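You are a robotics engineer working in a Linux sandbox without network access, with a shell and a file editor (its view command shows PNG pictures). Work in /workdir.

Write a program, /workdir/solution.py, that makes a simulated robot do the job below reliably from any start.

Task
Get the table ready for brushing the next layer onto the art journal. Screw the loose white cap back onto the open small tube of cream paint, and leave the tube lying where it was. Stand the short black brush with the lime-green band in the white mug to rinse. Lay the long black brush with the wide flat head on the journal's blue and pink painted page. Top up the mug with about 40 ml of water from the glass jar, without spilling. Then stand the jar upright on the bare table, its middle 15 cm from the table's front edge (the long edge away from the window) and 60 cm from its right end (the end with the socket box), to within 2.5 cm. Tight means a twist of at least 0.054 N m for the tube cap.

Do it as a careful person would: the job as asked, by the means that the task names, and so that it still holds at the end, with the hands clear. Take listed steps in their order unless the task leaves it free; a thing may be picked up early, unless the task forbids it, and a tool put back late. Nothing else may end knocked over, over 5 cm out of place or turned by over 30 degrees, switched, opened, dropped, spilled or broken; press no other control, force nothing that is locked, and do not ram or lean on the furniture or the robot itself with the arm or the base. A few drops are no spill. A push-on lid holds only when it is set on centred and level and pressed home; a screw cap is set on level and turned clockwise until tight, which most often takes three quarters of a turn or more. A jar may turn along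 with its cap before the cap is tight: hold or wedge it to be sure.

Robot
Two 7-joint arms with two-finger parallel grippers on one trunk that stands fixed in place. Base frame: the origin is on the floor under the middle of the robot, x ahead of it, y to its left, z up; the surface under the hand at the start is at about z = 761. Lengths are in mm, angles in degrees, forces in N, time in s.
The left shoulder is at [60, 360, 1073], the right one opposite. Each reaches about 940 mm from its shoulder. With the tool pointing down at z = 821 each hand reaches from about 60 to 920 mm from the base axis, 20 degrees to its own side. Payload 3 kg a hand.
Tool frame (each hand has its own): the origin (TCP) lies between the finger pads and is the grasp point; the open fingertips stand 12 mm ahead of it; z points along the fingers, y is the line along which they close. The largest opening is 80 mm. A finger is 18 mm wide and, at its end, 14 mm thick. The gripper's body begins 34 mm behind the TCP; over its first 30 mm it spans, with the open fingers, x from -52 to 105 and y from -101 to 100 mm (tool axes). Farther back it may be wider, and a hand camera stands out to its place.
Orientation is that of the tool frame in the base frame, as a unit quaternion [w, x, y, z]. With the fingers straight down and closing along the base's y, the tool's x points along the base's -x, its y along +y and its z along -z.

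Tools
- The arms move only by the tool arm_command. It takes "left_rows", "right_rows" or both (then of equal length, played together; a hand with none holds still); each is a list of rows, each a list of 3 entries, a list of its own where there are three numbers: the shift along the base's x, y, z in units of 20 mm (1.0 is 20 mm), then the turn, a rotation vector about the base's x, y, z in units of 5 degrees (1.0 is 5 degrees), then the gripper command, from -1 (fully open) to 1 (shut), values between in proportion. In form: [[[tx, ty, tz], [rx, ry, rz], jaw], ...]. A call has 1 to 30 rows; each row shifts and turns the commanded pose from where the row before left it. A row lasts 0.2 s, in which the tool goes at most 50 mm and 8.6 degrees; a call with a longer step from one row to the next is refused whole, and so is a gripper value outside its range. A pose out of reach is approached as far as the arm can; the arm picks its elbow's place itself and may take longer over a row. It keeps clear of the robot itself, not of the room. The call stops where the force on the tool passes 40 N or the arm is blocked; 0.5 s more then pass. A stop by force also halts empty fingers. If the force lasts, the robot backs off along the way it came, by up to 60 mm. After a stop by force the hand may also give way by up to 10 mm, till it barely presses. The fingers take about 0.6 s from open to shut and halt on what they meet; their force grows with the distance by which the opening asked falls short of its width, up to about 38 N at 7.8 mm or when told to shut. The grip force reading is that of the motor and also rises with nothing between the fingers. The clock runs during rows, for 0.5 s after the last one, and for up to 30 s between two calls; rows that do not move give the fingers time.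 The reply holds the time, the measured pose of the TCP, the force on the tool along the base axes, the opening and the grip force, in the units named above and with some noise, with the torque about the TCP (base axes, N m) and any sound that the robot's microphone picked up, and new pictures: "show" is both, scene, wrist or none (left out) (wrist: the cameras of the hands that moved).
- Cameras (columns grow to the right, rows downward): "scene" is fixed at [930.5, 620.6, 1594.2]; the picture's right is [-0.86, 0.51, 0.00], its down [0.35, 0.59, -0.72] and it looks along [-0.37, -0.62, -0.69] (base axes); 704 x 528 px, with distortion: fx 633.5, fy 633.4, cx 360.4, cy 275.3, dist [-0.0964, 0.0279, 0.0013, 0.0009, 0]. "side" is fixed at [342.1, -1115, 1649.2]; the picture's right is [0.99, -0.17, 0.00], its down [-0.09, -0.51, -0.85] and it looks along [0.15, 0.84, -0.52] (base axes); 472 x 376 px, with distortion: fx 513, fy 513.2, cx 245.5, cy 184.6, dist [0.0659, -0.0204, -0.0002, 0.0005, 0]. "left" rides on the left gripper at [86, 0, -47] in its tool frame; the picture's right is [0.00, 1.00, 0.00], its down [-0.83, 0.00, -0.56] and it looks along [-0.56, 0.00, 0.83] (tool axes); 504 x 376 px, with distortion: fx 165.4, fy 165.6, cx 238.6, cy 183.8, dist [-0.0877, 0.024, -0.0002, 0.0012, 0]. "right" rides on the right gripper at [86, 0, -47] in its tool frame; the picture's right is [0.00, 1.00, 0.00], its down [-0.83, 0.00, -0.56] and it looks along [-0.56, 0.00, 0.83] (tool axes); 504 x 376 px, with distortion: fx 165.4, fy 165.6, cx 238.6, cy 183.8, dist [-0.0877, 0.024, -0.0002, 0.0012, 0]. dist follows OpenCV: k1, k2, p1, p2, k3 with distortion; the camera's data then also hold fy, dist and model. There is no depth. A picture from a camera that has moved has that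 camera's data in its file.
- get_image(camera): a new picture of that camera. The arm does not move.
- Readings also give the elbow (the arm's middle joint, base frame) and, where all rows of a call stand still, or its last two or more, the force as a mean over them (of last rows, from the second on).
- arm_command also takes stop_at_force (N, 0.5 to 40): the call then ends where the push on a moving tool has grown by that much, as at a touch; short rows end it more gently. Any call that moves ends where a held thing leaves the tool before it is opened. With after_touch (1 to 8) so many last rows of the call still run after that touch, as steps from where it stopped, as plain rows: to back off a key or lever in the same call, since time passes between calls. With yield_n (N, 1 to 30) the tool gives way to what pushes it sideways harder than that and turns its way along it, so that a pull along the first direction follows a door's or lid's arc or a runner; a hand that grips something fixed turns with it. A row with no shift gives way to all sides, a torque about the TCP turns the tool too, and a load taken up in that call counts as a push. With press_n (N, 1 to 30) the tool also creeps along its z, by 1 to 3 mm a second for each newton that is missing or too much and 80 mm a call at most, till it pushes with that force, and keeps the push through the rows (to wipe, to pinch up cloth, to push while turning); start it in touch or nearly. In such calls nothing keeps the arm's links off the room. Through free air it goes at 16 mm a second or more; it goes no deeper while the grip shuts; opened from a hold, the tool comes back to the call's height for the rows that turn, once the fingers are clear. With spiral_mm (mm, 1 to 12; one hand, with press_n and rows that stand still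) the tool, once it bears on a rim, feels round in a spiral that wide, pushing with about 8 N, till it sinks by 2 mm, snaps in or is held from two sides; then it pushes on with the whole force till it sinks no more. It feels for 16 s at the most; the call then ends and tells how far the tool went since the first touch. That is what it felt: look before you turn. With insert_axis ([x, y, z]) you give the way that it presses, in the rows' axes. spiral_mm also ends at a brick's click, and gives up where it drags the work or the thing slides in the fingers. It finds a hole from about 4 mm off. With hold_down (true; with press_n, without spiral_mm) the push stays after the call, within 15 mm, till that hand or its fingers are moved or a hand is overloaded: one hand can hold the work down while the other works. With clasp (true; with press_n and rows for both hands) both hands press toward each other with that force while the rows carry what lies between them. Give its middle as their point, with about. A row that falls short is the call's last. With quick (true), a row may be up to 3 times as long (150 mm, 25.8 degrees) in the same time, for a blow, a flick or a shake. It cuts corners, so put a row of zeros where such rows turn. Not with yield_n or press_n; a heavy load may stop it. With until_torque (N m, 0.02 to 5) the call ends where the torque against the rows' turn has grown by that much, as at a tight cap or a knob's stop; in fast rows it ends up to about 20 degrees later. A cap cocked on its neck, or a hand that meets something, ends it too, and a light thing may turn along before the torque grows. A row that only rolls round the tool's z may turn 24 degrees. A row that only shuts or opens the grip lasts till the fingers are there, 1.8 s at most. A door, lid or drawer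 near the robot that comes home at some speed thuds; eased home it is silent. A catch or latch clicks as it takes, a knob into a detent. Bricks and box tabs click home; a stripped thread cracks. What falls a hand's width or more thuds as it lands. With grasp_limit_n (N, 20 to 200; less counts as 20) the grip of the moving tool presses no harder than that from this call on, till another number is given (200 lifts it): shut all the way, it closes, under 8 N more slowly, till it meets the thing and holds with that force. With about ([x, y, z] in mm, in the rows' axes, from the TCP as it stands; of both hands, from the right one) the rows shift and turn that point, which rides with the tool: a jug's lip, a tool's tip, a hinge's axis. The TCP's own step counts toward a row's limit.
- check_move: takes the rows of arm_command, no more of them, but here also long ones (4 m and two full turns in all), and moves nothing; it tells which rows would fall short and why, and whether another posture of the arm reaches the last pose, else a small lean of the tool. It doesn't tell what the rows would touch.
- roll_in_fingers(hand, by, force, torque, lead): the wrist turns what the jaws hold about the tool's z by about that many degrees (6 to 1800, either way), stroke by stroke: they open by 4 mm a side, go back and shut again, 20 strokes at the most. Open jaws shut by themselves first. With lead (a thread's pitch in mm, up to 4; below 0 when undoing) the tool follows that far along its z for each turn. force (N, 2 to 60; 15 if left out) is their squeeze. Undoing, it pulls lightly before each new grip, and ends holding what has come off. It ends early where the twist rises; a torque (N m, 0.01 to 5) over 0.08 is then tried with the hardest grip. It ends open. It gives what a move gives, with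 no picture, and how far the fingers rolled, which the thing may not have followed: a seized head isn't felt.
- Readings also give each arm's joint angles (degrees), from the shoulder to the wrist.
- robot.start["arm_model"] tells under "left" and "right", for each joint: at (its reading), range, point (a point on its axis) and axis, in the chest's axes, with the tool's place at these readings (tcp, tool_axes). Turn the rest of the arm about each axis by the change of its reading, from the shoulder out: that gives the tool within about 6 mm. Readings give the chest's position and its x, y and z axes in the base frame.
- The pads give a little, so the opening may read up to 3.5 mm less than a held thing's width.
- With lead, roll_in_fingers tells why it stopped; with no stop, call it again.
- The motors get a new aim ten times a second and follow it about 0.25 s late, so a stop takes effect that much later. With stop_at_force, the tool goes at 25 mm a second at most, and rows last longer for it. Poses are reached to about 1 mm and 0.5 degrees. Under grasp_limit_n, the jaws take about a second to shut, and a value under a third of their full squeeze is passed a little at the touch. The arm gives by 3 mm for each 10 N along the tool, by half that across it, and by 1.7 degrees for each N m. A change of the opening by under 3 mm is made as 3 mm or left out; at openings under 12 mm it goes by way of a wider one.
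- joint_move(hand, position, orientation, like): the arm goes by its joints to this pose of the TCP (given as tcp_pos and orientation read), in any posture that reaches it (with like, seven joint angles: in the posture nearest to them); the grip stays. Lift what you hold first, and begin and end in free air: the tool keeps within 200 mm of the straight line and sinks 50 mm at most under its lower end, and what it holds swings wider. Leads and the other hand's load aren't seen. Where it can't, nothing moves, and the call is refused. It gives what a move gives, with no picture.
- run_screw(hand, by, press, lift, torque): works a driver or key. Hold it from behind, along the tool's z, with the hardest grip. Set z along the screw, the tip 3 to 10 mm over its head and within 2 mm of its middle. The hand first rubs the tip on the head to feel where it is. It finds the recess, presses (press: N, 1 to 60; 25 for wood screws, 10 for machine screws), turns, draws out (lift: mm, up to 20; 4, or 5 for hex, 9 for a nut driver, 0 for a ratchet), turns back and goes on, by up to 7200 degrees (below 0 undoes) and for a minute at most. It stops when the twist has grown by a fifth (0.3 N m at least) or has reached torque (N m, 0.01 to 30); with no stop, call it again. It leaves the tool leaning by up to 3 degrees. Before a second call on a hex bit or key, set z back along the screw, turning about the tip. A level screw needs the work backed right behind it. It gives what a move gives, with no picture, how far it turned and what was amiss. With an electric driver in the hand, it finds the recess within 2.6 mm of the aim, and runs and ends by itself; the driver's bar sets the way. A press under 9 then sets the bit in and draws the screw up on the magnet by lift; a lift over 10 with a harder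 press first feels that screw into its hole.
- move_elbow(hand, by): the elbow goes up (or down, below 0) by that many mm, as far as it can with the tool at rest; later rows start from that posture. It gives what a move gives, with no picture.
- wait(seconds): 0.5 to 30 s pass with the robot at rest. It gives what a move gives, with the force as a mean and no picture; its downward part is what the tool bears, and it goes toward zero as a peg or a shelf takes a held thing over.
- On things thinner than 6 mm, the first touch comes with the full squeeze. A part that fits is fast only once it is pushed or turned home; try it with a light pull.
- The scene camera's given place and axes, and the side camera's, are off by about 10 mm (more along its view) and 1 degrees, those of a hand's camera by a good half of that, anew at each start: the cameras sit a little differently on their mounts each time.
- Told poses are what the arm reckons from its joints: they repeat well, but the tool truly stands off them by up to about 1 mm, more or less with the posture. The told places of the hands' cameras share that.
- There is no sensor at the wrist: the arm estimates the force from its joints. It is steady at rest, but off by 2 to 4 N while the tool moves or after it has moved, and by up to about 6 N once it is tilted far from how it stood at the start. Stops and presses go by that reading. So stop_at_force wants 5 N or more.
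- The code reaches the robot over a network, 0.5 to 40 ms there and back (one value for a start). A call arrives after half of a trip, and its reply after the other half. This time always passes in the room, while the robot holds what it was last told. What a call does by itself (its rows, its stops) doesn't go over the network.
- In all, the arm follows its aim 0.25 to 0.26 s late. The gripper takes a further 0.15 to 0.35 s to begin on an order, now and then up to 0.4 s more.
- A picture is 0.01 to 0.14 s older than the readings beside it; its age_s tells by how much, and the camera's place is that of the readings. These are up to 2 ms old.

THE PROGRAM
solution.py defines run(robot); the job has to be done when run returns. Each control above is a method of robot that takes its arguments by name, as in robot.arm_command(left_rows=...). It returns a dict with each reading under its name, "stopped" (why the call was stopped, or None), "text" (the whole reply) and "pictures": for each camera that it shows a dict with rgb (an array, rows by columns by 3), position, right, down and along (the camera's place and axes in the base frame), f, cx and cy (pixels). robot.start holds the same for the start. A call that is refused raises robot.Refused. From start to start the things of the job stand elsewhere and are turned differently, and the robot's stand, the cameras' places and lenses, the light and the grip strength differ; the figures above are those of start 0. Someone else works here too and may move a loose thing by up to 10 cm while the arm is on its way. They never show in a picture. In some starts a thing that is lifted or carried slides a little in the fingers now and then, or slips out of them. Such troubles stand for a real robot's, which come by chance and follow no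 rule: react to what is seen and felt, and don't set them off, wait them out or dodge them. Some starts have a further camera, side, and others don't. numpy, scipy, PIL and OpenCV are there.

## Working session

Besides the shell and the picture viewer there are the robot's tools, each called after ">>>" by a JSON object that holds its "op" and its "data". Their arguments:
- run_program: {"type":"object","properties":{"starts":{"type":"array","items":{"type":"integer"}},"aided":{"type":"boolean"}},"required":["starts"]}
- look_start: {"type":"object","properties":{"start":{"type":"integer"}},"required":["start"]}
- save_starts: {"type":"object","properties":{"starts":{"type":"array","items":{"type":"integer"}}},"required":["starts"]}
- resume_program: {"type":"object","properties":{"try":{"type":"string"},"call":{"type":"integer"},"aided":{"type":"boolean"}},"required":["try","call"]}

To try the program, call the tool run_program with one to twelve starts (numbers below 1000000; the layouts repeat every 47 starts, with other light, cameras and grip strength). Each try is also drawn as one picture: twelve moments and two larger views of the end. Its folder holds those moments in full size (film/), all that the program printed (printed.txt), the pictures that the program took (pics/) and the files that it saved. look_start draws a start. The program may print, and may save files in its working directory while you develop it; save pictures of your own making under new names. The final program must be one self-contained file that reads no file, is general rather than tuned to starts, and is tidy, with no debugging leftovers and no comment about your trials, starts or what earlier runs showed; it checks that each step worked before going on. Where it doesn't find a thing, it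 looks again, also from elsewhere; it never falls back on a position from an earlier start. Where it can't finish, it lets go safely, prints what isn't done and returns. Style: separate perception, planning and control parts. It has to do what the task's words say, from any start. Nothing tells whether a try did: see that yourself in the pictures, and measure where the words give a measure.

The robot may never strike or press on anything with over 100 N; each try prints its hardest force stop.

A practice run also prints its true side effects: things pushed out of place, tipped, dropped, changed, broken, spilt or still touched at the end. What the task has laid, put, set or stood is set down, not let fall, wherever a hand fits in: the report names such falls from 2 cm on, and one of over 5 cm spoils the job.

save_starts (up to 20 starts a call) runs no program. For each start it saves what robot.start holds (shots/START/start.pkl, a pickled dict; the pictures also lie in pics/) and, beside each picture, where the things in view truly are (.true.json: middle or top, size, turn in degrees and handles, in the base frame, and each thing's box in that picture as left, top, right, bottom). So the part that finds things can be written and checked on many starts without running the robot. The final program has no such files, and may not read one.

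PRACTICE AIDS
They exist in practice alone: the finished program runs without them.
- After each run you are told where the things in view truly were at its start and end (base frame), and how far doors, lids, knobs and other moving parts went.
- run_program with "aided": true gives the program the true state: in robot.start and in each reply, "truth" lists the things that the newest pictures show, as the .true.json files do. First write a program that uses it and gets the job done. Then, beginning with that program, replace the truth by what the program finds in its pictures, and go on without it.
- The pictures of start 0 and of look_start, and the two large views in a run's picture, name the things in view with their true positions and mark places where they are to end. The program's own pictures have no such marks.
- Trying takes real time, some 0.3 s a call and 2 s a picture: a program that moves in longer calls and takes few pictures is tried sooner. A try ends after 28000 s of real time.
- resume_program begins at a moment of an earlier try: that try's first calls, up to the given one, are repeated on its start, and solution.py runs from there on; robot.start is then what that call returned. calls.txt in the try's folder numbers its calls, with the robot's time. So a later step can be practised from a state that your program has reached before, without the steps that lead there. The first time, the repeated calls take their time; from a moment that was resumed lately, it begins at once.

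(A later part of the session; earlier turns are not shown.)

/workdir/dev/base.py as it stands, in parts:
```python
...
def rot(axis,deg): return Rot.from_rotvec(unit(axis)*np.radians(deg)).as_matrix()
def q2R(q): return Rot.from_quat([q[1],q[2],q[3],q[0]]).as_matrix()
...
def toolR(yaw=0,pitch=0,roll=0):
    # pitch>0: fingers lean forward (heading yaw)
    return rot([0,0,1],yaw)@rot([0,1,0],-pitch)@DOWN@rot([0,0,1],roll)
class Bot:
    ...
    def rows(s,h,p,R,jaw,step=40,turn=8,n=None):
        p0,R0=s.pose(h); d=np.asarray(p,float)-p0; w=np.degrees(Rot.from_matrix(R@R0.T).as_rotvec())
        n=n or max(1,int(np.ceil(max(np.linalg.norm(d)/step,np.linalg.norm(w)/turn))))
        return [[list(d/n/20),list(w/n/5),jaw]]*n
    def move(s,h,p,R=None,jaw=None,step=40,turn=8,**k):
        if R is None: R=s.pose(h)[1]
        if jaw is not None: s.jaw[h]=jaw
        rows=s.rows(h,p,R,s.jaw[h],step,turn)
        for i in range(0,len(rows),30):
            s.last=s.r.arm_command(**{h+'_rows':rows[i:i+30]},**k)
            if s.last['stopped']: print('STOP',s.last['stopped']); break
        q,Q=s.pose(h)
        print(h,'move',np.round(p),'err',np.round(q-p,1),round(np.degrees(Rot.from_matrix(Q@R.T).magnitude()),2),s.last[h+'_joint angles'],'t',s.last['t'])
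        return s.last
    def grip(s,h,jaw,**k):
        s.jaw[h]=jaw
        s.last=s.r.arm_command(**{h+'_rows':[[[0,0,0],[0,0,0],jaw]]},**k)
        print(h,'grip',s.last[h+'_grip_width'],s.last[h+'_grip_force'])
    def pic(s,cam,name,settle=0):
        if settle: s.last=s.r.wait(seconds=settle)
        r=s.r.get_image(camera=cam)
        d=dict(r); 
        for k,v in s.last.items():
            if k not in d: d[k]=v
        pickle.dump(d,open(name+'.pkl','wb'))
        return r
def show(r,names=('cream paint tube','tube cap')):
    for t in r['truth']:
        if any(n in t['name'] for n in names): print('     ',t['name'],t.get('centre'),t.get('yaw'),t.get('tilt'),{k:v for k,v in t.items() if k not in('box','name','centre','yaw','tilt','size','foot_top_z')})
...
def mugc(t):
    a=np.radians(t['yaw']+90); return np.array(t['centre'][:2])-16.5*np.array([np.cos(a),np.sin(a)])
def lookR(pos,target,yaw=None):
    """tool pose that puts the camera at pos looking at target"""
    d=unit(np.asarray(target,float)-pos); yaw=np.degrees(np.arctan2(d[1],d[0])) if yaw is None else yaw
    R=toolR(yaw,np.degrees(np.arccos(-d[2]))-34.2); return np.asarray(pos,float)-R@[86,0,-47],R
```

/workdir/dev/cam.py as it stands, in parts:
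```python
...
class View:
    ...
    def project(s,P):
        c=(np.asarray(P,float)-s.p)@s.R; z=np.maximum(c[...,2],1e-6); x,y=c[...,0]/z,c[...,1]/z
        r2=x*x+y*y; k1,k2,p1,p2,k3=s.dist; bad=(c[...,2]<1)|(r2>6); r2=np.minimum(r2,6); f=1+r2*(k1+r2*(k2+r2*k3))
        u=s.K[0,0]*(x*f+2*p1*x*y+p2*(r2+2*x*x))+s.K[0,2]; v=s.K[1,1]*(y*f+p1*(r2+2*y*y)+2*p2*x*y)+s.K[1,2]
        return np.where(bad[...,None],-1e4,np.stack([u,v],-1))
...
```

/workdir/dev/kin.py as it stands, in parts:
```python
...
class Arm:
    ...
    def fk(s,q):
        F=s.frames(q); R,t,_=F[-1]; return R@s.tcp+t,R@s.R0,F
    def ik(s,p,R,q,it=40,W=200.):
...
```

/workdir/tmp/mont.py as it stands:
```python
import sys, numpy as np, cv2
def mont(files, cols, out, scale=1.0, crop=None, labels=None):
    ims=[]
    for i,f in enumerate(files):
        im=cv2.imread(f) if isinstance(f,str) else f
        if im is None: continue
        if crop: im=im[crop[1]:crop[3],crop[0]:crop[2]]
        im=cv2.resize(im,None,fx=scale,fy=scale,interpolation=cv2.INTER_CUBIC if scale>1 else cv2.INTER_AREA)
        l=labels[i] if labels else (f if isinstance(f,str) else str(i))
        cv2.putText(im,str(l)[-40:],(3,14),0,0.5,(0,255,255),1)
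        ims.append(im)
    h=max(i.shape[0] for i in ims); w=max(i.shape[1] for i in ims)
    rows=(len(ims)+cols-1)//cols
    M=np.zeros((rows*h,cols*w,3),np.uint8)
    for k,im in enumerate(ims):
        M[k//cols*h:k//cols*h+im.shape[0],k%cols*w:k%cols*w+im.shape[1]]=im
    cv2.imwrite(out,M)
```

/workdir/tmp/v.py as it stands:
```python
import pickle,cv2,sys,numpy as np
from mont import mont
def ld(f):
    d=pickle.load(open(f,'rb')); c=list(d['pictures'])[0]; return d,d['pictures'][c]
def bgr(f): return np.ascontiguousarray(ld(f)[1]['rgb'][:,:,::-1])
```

View /workdir/tmp/m1.png

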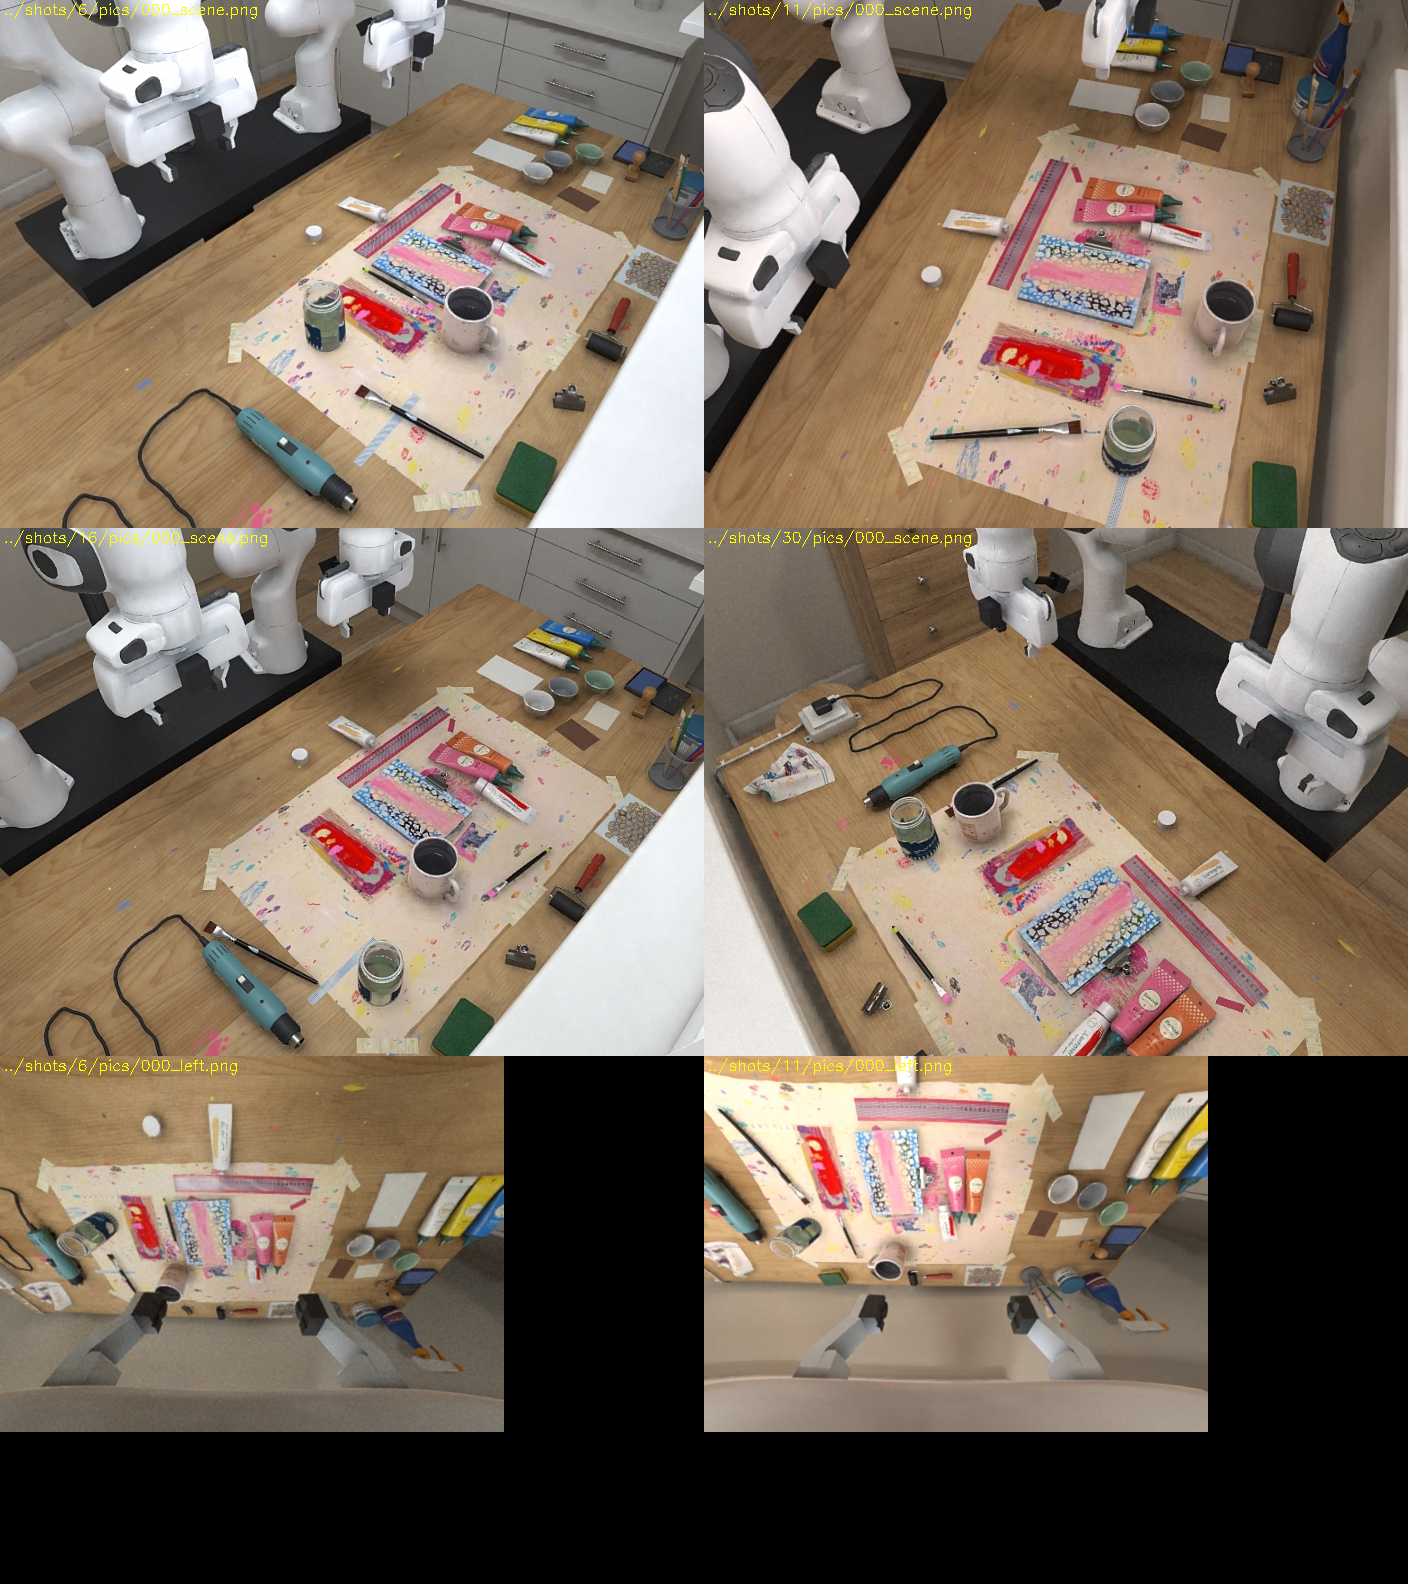

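```bash
cd /workdir && cat > tmp/exp_pour.py <<'E'
def run(robot):
    b=Bot(robot)
    import builtins
    T={t['name']:t for t in robot.start['truth']}
    J=np.array(T['water jar']['centre'][:2]+[761.]); M=np.append(mugc(T['rinsing mug']),858)
    b.move('left',[500,400,1100],toolR())
    head=20; R=toolR(head,55); hd=rot([0,0,1],head)[:,0]
    g=J+[0,0,120]-3*hd
    def look(tag):
        for i,(back,up) in enumerate([(40,70),(20,45),(45,25)]):
            b.move('right',g-hd*back+[0,0,up],R); b.pic('right',f'lev{tag}{i}',.5)
    b.move('right',g-hd*100+[0,0,100],R)
    look('a')
    b.move('right',g-R[:,2]*40,R); b.move('right',g,R,step=10)
    b.grip('right',1); b.move('right',g+[0,0,40],R,step=10); show(b.pic('right','held'),['jar'])
    p,Rl=lookR(M+[-60,170,110],M+[0,-10,20]); b.move('left',p,Rl)
    gam=110; u=rot([0,0,1],gam)[:,0]; w=rot([0,0,1],gam)[:,1]
    R0=rot([0,0,1],gam-45-head)
    def pose(th,L=None):
        if L is None: L=M-u*15+[0,0,max(22,4+28/np.tan(np.radians(th))+7.5/np.sin(np.radians(th)))]
        Q=rot(w,th); base=L-Q@(28*u+[0,0,128]); return base+Q@R0@(g-J),Q@R0@R
    b.move('right',*pose(0,M-u*70+[0,0,70]),step=20,turn=4)
    b.move('right',*pose(30,M-u*35+[0,0,50]),step=10,turn=3)
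    b.move('right',*pose(45),step=10,turn=3)
    b.move('right',*pose(55),step=10,turn=2); show(b.pic('right','t55',1),['jar'])
    def play(ths):
        p0,Q0=b.pose('right'); rows=[]
        for th in ths:
            p,Q=pose(th); rows.append([list((p-p0)/20),list(np.degrees(Rot.from_matrix(Q@Q0.T).as_rotvec())/5),1]); p0,Q0=p,Q
        t0=b.last['t']; b.last=robot.arm_command(right_rows=rows); print('play',len(rows),b.last['t']-t0,b.last['stopped'])
    play([61,68,74,74,74,74,74,74,67,60,55])
    show(b.pic('right','t55b',0),['jar']); b.pic('left','after')
    b.move('right',*pose(45),step=10,turn=3)
    b.move('right',*pose(30,M-u*35+[0,0,50]),step=10,turn=3)
    b.move('right',*pose(0,M-u*70+[0,0,70]),step=20,turn=4)
    b.move('right',g+[0,0,30],R,step=20,turn=4)
    show(b.pic('right','held2'),['jar'])
    b.move('right',g,R,step=5); b.grip('right',-1)
    b.move('right',g-R[:,2]*50,R)
    look('b')
E
sed -i "s/^        print(h,'move',np.round(p),'err'/        if VERB or np.linalg.norm(q-p)>3: print(h,'move',np.round(p),'err'/" dev/base.py; sed -i '1a VERB=False' dev/base.py; cat dev/base.py tmp/exp_pour.py > solution.py
```

```text
(no output)
```

>>> {"op": "run_program", "data": {"starts": [21], "aided": true}}

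```text
start 21: the program ran to its end; ended at 50 s after 43 calls; force stops 0; side effects: none; picture: runs/007_start21/film.png
truly, at the start (base frame, mm): small cream paint tube middle [430.0, 180.0, 772.0], turned -90.0 degrees; lime-banded brush middle [638.0, 29.0, 766.0], turned 1.0 degrees; rinsing mug middle [833.0, 5.0, 810.0], turned -100.0 degrees; wide flat brush middle [708.0, -253.0, 767.0], turned -2.0 degrees; art journal middle [667.0, 122.0, 766.0], turned -89.0 degrees; water jar middle [805.0, -147.0, 825.0], turned 10.0 degrees; table front top [345.0, 100.0, 760.0], turned -90.0 degrees; heat tool switch middle [736.0, -371.0, 816.0], slid to 0.0 (shut 0.0, open 12.0); clip lever middle [670.0, 201.0, 777.0], turned to -1.5 degrees (shut -31.0, open 30.0); large pink paint tube middle [682.0, 287.0, 774.0], turned -82.0 degrees; heat tool middle [742.0, -371.0, 786.0], turned 2.0 degrees; bulldog clip middle [669.0, 210.0, 769.0], turned -89.0 degrees; large peach paint tube middle [686.0, 340.0, 774.0], turned -90.0 degrees; tube cap middle [743.0, 258.0, 779.0], turned 100.0 degrees; pink grid ruler middle [524.0, 229.0, 762.0], turned -91.0 degrees; ribbon offcut middle [573.0, 371.0, 762.0], its own corners [[555.0, 388.0, 762.0], [579.0, 349.0, 762.0], [591.0, 355.0, 762.0], [568.0, 393.0, 762.0]], 100% lying open
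truly, at the end (base frame, mm): small cream paint tube middle [430.0, 180.0, 772.0], turned -90.0 degrees; lime-banded brush middle [638.0, 29.0, 766.0], turned 1.0 degrees; rinsing mug middle [833.0, 5.0, 810.0], turned -100.0 degrees; wide flat brush middle [708.0, -253.0, 767.0], turned -2.0 degrees; art journal middle [667.0, 122.0, 766.0], turned -89.0 degrees; water jar middle [802.0, -147.0, 825.0], turned 11.0 degrees; table front top [345.0, 100.0, 760.0], turned -90.0 degrees; wide flat brush bristles middle [823.0, -258.0, 766.0], turned to 0.1 degrees (shut -45.0, open 45.0); red paint dab middle [663.0, -71.0, 765.0], slid to -0.0 (shut 0.0, open 1.0); paint palette middle [659.0, -56.0, 762.0], turned -92.0 degrees; pink paint dab middle [636.0, -71.0, 765.0], slid to -0.0 (shut 0.0, open 1.0); plastic scraper card middle [818.0, 142.0, 761.0], turned -83.0 degrees; lime-banded brush bristles middle [725.0, 31.0, 765.0], turned to 0.1 degrees (shut -45.0, open 45.0); peach paint dab middle [615.0, -68.0, 765.0], slid to -0.0 (shut 0.0, open 1.0); heat tool switch middle [736.0, -371.0, 816.0], slid to 0.0 (shut 0.0, open 12.0); painted page middle [667.0, 122.0, 771.0], turned to -0.0 degrees (shut 0.0, open 180.0)
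truly, parts that move: heat tool switch slides from 0 (shut) to 12 (open) mm: 0 at the start, 0 to 0 on the way, 0 at the end; clip lever turns from -31 (shut) to 30 (open) degrees: -1.5 at the start, -31 to -1.5 on the way, -1.5 at the end; red paint dab slides from 0 (shut) to 1 (open) mm: -0 at the start, -0 to -0 on the way, -0 at the end; pink paint dab slides from 0 (shut) to 1 (open) mm: -0 at the start, -0 to -0 on the way, -0 at the end; wide flat brush bristles turns from -45 (shut) to 45 (open) degrees: 0.1 at the start, 0.1 to 0.1 on the way, 0.1 at the end; peach paint dab slides from 0 (shut) to 1 (open) mm: -0 at the start, -0 to -0 on the way, -0 at the end; cream paint dab slides from 0 (shut) to 1 (open) mm: -0 at the start, -0 to -0 on the way, -0 at the end; lime-banded brush bristles turns from -45 (shut) to 45 (open) degrees: 0.1 at the start, 0.1 to 0.1 on the way, 0.1 at the end
right grip 61.9 28.1
      water jar [802.0, -148.0, 860.0] 9.0 1 {}
      water jar [845.0, -73.0, 876.0] 41.0 55 {}
play 11 2.8000000000000007 None
      water jar [844.0, -74.0, 877.0] 41.0 55 {}
      water jar [803.0, -146.0, 850.0] 11.0 0 {}
right move [ 802. -148.  881.] err [-0.3  0.4  5.4] 0.63 [2.2, 49.4, 18.3, 102.2, 7.9, -25.5, -21.5] t 42.0
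right grip 79.8 0.1
right move [ 764. -162.  910.] err [-0.2 -0.4 -6.1] 0.47 [-0.8, 42.2, 20.0, 113.3, 7.1, -28.5, -20.3] t 44.5
```

```bash
cd /workdir/tmp && python - <<'E'
from v import *
fs=[f'../runs/007_start21/{n}.pkl' for n in ('leva0','leva1','leva2','levb0','levb1','levb2')]
mont([bgr(f) for f in fs],3,'m1.png',scale=2.2,crop=(130,0,350,240),labels=[f.split('/')[-1] for f in fs])
E
```

```text
(no output)
```

View /workdir/tmp/m1.png

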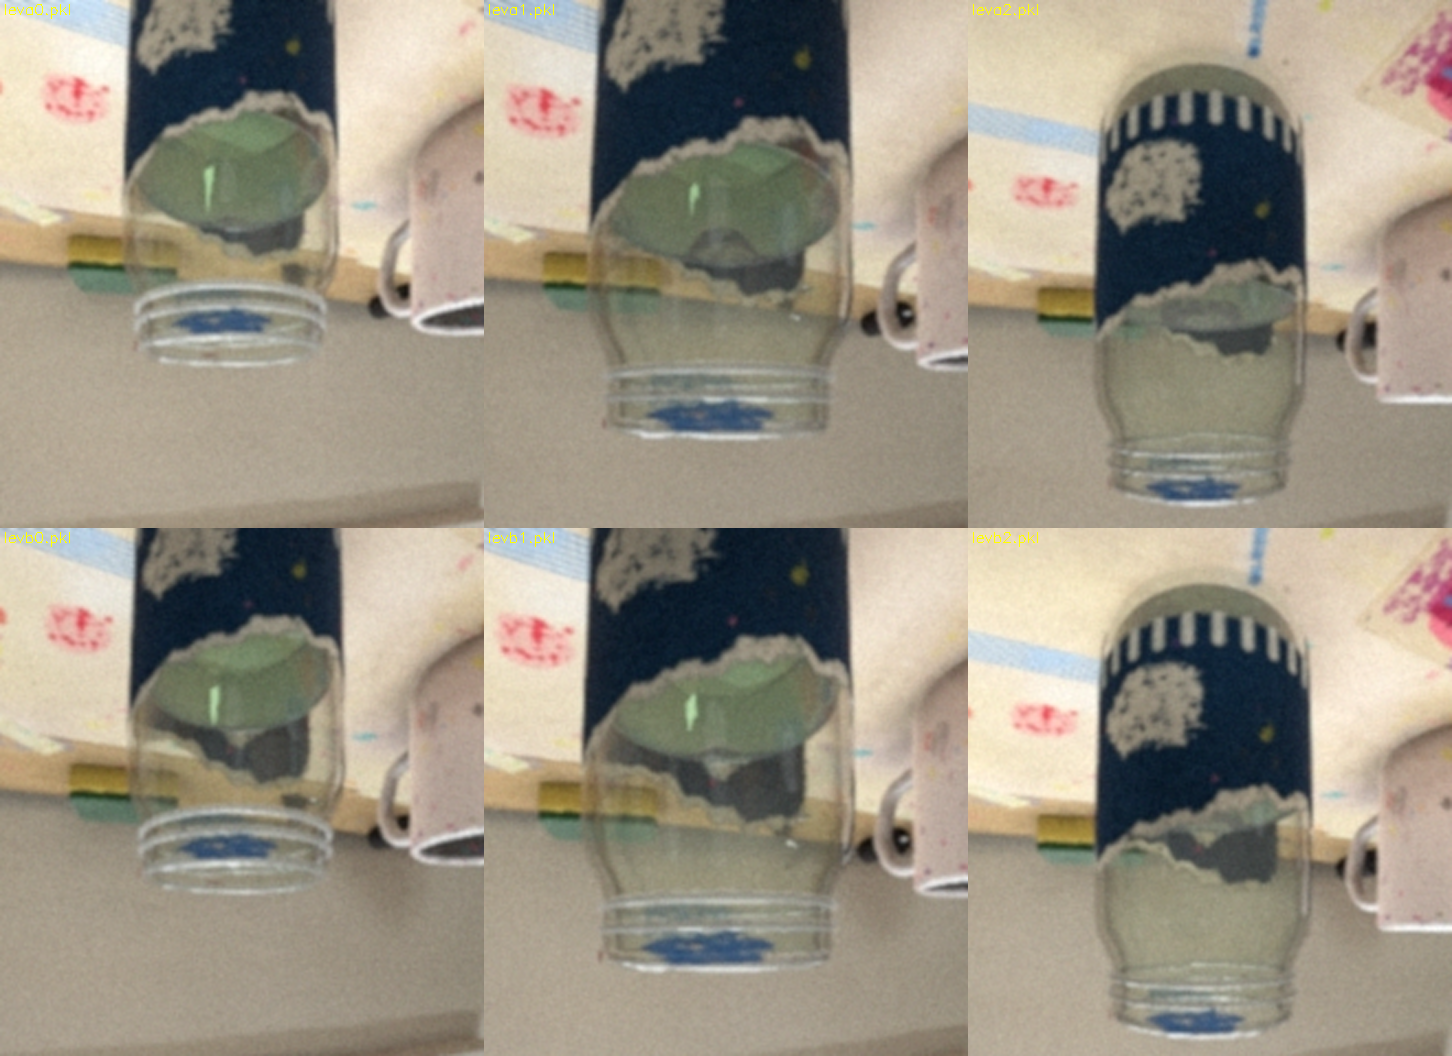

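```bash
cd /workdir && cat > tmp/ikcmp.py <<'E'
import sys,re,pickle,numpy as np
sys.path.insert(0,'dev')
from kin import *
S=pickle.load(open('shots/21/start.pkl','rb'))
print({k:np.round(v,1).tolist() if k!='note' else v for k,v in S['arm_model']['right'].items() if not isinstance(v,str)})
A=Arm(S['arm_model']['right'],np.array(S['chest position']))
Q=[S['right_joint angles']]
for l in open('runs/006_start21/printed.txt'):
    if l.startswith('right move'): Q.append(eval(re.findall(r'\[[^\]]*\]',l)[-1]))
Q=np.radians(Q)
for a,b in zip(Q,Q[1:]):
    P,R,_=A.fk(np.array([a,b])); w=Rot.from_matrix(R[1]@R[0].T).as_rotvec(); q=a[None]
    if np.abs(a-b).max()<.15: continue
    for s in np.linspace(0,1,30)[1:]:
        q,e=A.ik((P[0]+(P[1]-P[0])*s)[None],(Rot.from_rotvec(w*s).as_matrix()@R[0])[None],q,it=4)
    print(np.degrees(b).round(),np.degrees(b-a).round(),np.degrees(q[0]-b).round(),e.round(1))
E
python tmp/ikcmp.py
```

```text
Traceback (most recent call last):
  File "/workdir/tmp/ikcmp.py", line 5, in <module>
    print({k:np.round(v,1).tolist() if k!='note' else v for k,v in S['arm_model']['right'].items() if not isinstance(v,str)})
             ~~~~~~~~^^^^^
numpy._core._exceptions._UFuncOutputCastingError: Cannot cast ufunc 'multiply' output from dtype('float64') to dtype('bool') with casting rule 'same_kind'
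```

```bash
cd /workdir && sed -i "s/^print({k:np.round.*/print(S['arm_model']['right'], [k for k in S['arm_model']])/" tmp/ikcmp.py && python tmp/ikcmp.py
```

```text
{'at': [5.44, -0.21, 4.65, 102.25, -0.02, 77.98, 10.13], 'range': [[-164.0, 164.0], [-99.0, 99.0], [-164.0, 164.0], [6.0, 174.0], [-164.0, 164.0], [-33.0, 179.0], [-209.0, 119.0]], 'point': [[60.0, -360.0, 0.0], [60.0, -360.0, 0.0], [58.8, -360.1, 316.0], [140.0, -345.7, 316.3], [526.7, -276.9, 316.9], [526.7, -276.9, 316.9], [613.4, -261.5, 209.9]], 'axis': [[0.0, 0.0, 1.0], [-0.0948, 0.9955, 0.0], [-0.0037, -0.0004, 1.0], [-0.1751, 0.9845, -0.0003], [0.9629, 0.1712, -0.2085], [-0.1752, 0.9845, -0.0006], [-0.0001, -0.0006, -1.0]], 'slides': [False, False, False, False, False, False, False], 'tcp': [613.4, -261.6, 109.9], 'tool_axes': [[-1.0, 0.0006, 0.0001], [0.0006, 1.0, -0.0006], [-0.0001, -0.0006, -1.0]]} ['left', 'right']
[ 15.  13.  12. 112.  -3.  55.  28.] [  9.  13.   7.  10.  -3. -23.  18.] [-0.  0.  0. -0. -0.  0.  0.] [0.]
[ 12.  33.  18.  99. -13.  50. -24.] [ -3.  20.   7. -13. -10.  -5. -53.] [-0.  0.  0. -0. -0.  0.  0.] [0.]
[31. 28. -7. 98. -8. 53. 90.] [ 19.  -5. -25.  -1.   5.   3. 114.] [-0. -0.  0. -0. -0.  0.  0.] [0.]
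[20. 32. 11. 89. -2. 79. 12.] [-11.   4.  18.  -9.   6.  26. -78.] [-0.  0.  0. -0. -0.  0.  0.] [0.]
[ 19.  19.   2. 110. -14.  33.  31.] [ -1. -13. -10.  21. -11. -46.  19.] [ 0. -0. -0.  0.  0. -0. -0.] [0.]
[14. 66.  5. 30. -2. 94. 17.] [ -5.  48.   3. -80.  12.  61. -14.] [-0. -0.  0.  0. -0. -0.  0.] [0.]
[13. 53.  5. 57. -3. 73. 17.] [ -1. -13.  -0.  27.  -1. -21.   0.] [-0.  0.  0. -0. -0.  0.  0.] [0.]
[ 17.  37.  -0.  95. -11.  31.  26.] [  4. -17.  -5.  38.  -8. -42.   9.] [-0.  0.  0. -0. -0.  0.  0.] [0.]
[ 20.  37. -10. 116. -20. -30.  18.] [  3.   0. -10.  21. -10. -61.  -8.] [ 0.  0. -0. -0. -0. -0.  0.] [0.]
[ 18.  49.  -7. 101. -20. -27.  18.] [ -2.  12.   3. -16.   0.   3.   1.] [ 0.  0. -0. -0. -0. -0.  0.] [0.]
[-32.  84.  69.  82. -58.  16. -26.] [-47.  39.  74. -20. -36.  40. -44.] [ 0. -1. -1.  0.  3. -1. -1.] [0.]
[-17.  65.  52.  78. -72.  26.  -8.] [ 15. -19. -17.  -4. -14.  10.  18.] [ 0. -0. -0.  0.  0. -0. -0.] [0.]
[ -8.  61.  45.  75. -77.  36.  -4.] [ 9. -4. -7. -3. -5.  9.  3.] [-0.  0.  1. -0. -1.  0.  0.] [0.]
[ -7.  60.  45.  75. -77.  36.  -4.] [-12.   1.   7.   7.   8. -19.   3.] [-1.  0.  1. -0. -1.  1.  0.] [0.]
[-18.  66.  53.  78. -73.  27.  -8.] [-10.   5.   8.   3.   4.  -9.  -4.] [ 1. -1. -2.  0.  2. -1. -0.] [0.]
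[-32.  83.  69.  82. -58.  16. -25.] [-14.  18.  16.   4.  15. -10. -17.] [-0.  1.  1. -0. -1.  0.  1.] [0.]
[ 21.  46. -13. 101. -29. -25.  30.] [ 52. -38. -81.  19.  29. -41.  55.] [ 0.  0. -0. -0. -0. -0.  1.] [0.]
[ 26.  39. -18. 116. -26. -32.  28.] [  4. -11.  -4.  16.   2.  -4.  -2.] [ 0.  0. -1. -0. -0. -0.  1.] [0.]
[ 10.  37.   9.  94. -20.  32.  31.] [-16.  -2.  27. -21.   7.  64.   3.] [ 1. -0. -1.  0.  1. -0. -0.] [0.]
[  8.  54.  13.  57. -10.  73.  20.] [ -1.  17.   5. -37.  10.  41. -11.] [-0.  0.  0. -0. -0.  0.  0.] [0.]
[12. 70. 12. 27. -9. 91. 18.] [  4.  16.  -1. -30.   1.  18.  -2.] [-0. -1.  0.  1. -0. -0.  0.] [0.]
```

```bash
cd /workdir/tmp && cat > ov.py <<'E'
import sys; sys.path.insert(0,'../dev')
from v import *
from cam import View
from base import q2R
import itertools
def draw(f,side,k=4):
    d,pic=ld(f); v=View(pic); im=cv2.resize(bgr(f),None,fx=k,fy=k,interpolation=cv2.INTER_CUBIC)
    p=np.array(d[side+'_tcp_pos']); R=q2R(d[side+'_orientation']); w=d[side+'_grip_width']/2
    B=[([-32,-102,-100],[32,102,-34]),([-52,-22,-85],[-32,22,-34]),([62,-24,-95],[106,24,-34]),([-9,w,-10],[9,w+14,12]),([-9,-w-14,-10],[9,-w,12]),([-10,w,-34],[10,w+26,-10]),([-10,-w-26,-34],[10,-w,-10])]
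    for lo,hi in B:
        C=np.array(list(itertools.product(*zip(lo,hi))),float)
        for a,b in itertools.combinations(C,2):
            if (a!=b).sum()==1:
                uv=v.project(np.linspace(a,b,12)@R.T+p)
                if uv.min()>-999: cv2.polylines(im,[((uv+.5)*k).astype(np.int32)],False,(0,255,0),1)
    return im
import glob
print(sorted(glob.glob('../runs/005_start7/*.pkl')))
a=draw('../runs/005_start7/up_r2.pkl','left',3); b=draw('../runs/006_start21/l48.pkl','right',3)
mont([a[300:1000,200:1300],b[400:1100,200:1300]],1,'m1.png')
E
python ov.py
```

```text
['../runs/005_start7/capheld.pkl', '../runs/005_start7/held.pkl', '../runs/005_start7/sc.pkl', '../runs/005_start7/up_l.pkl', '../runs/005_start7/up_l2.pkl', '../runs/005_start7/up_l4.pkl', '../runs/005_start7/up_l5.pkl', '../runs/005_start7/up_l7.pkl', '../runs/005_start7/up_l8.pkl', '../runs/005_start7/up_r2.pkl', '../runs/005_start7/up_r3.pkl', '../runs/005_start7/up_r4.pkl', '../runs/005_start7/up_r5.pkl', '../runs/005_start7/up_r6.pkl', '../runs/005_start7/up_r7.pkl', '../runs/005_start7/up_r8.pkl']
```

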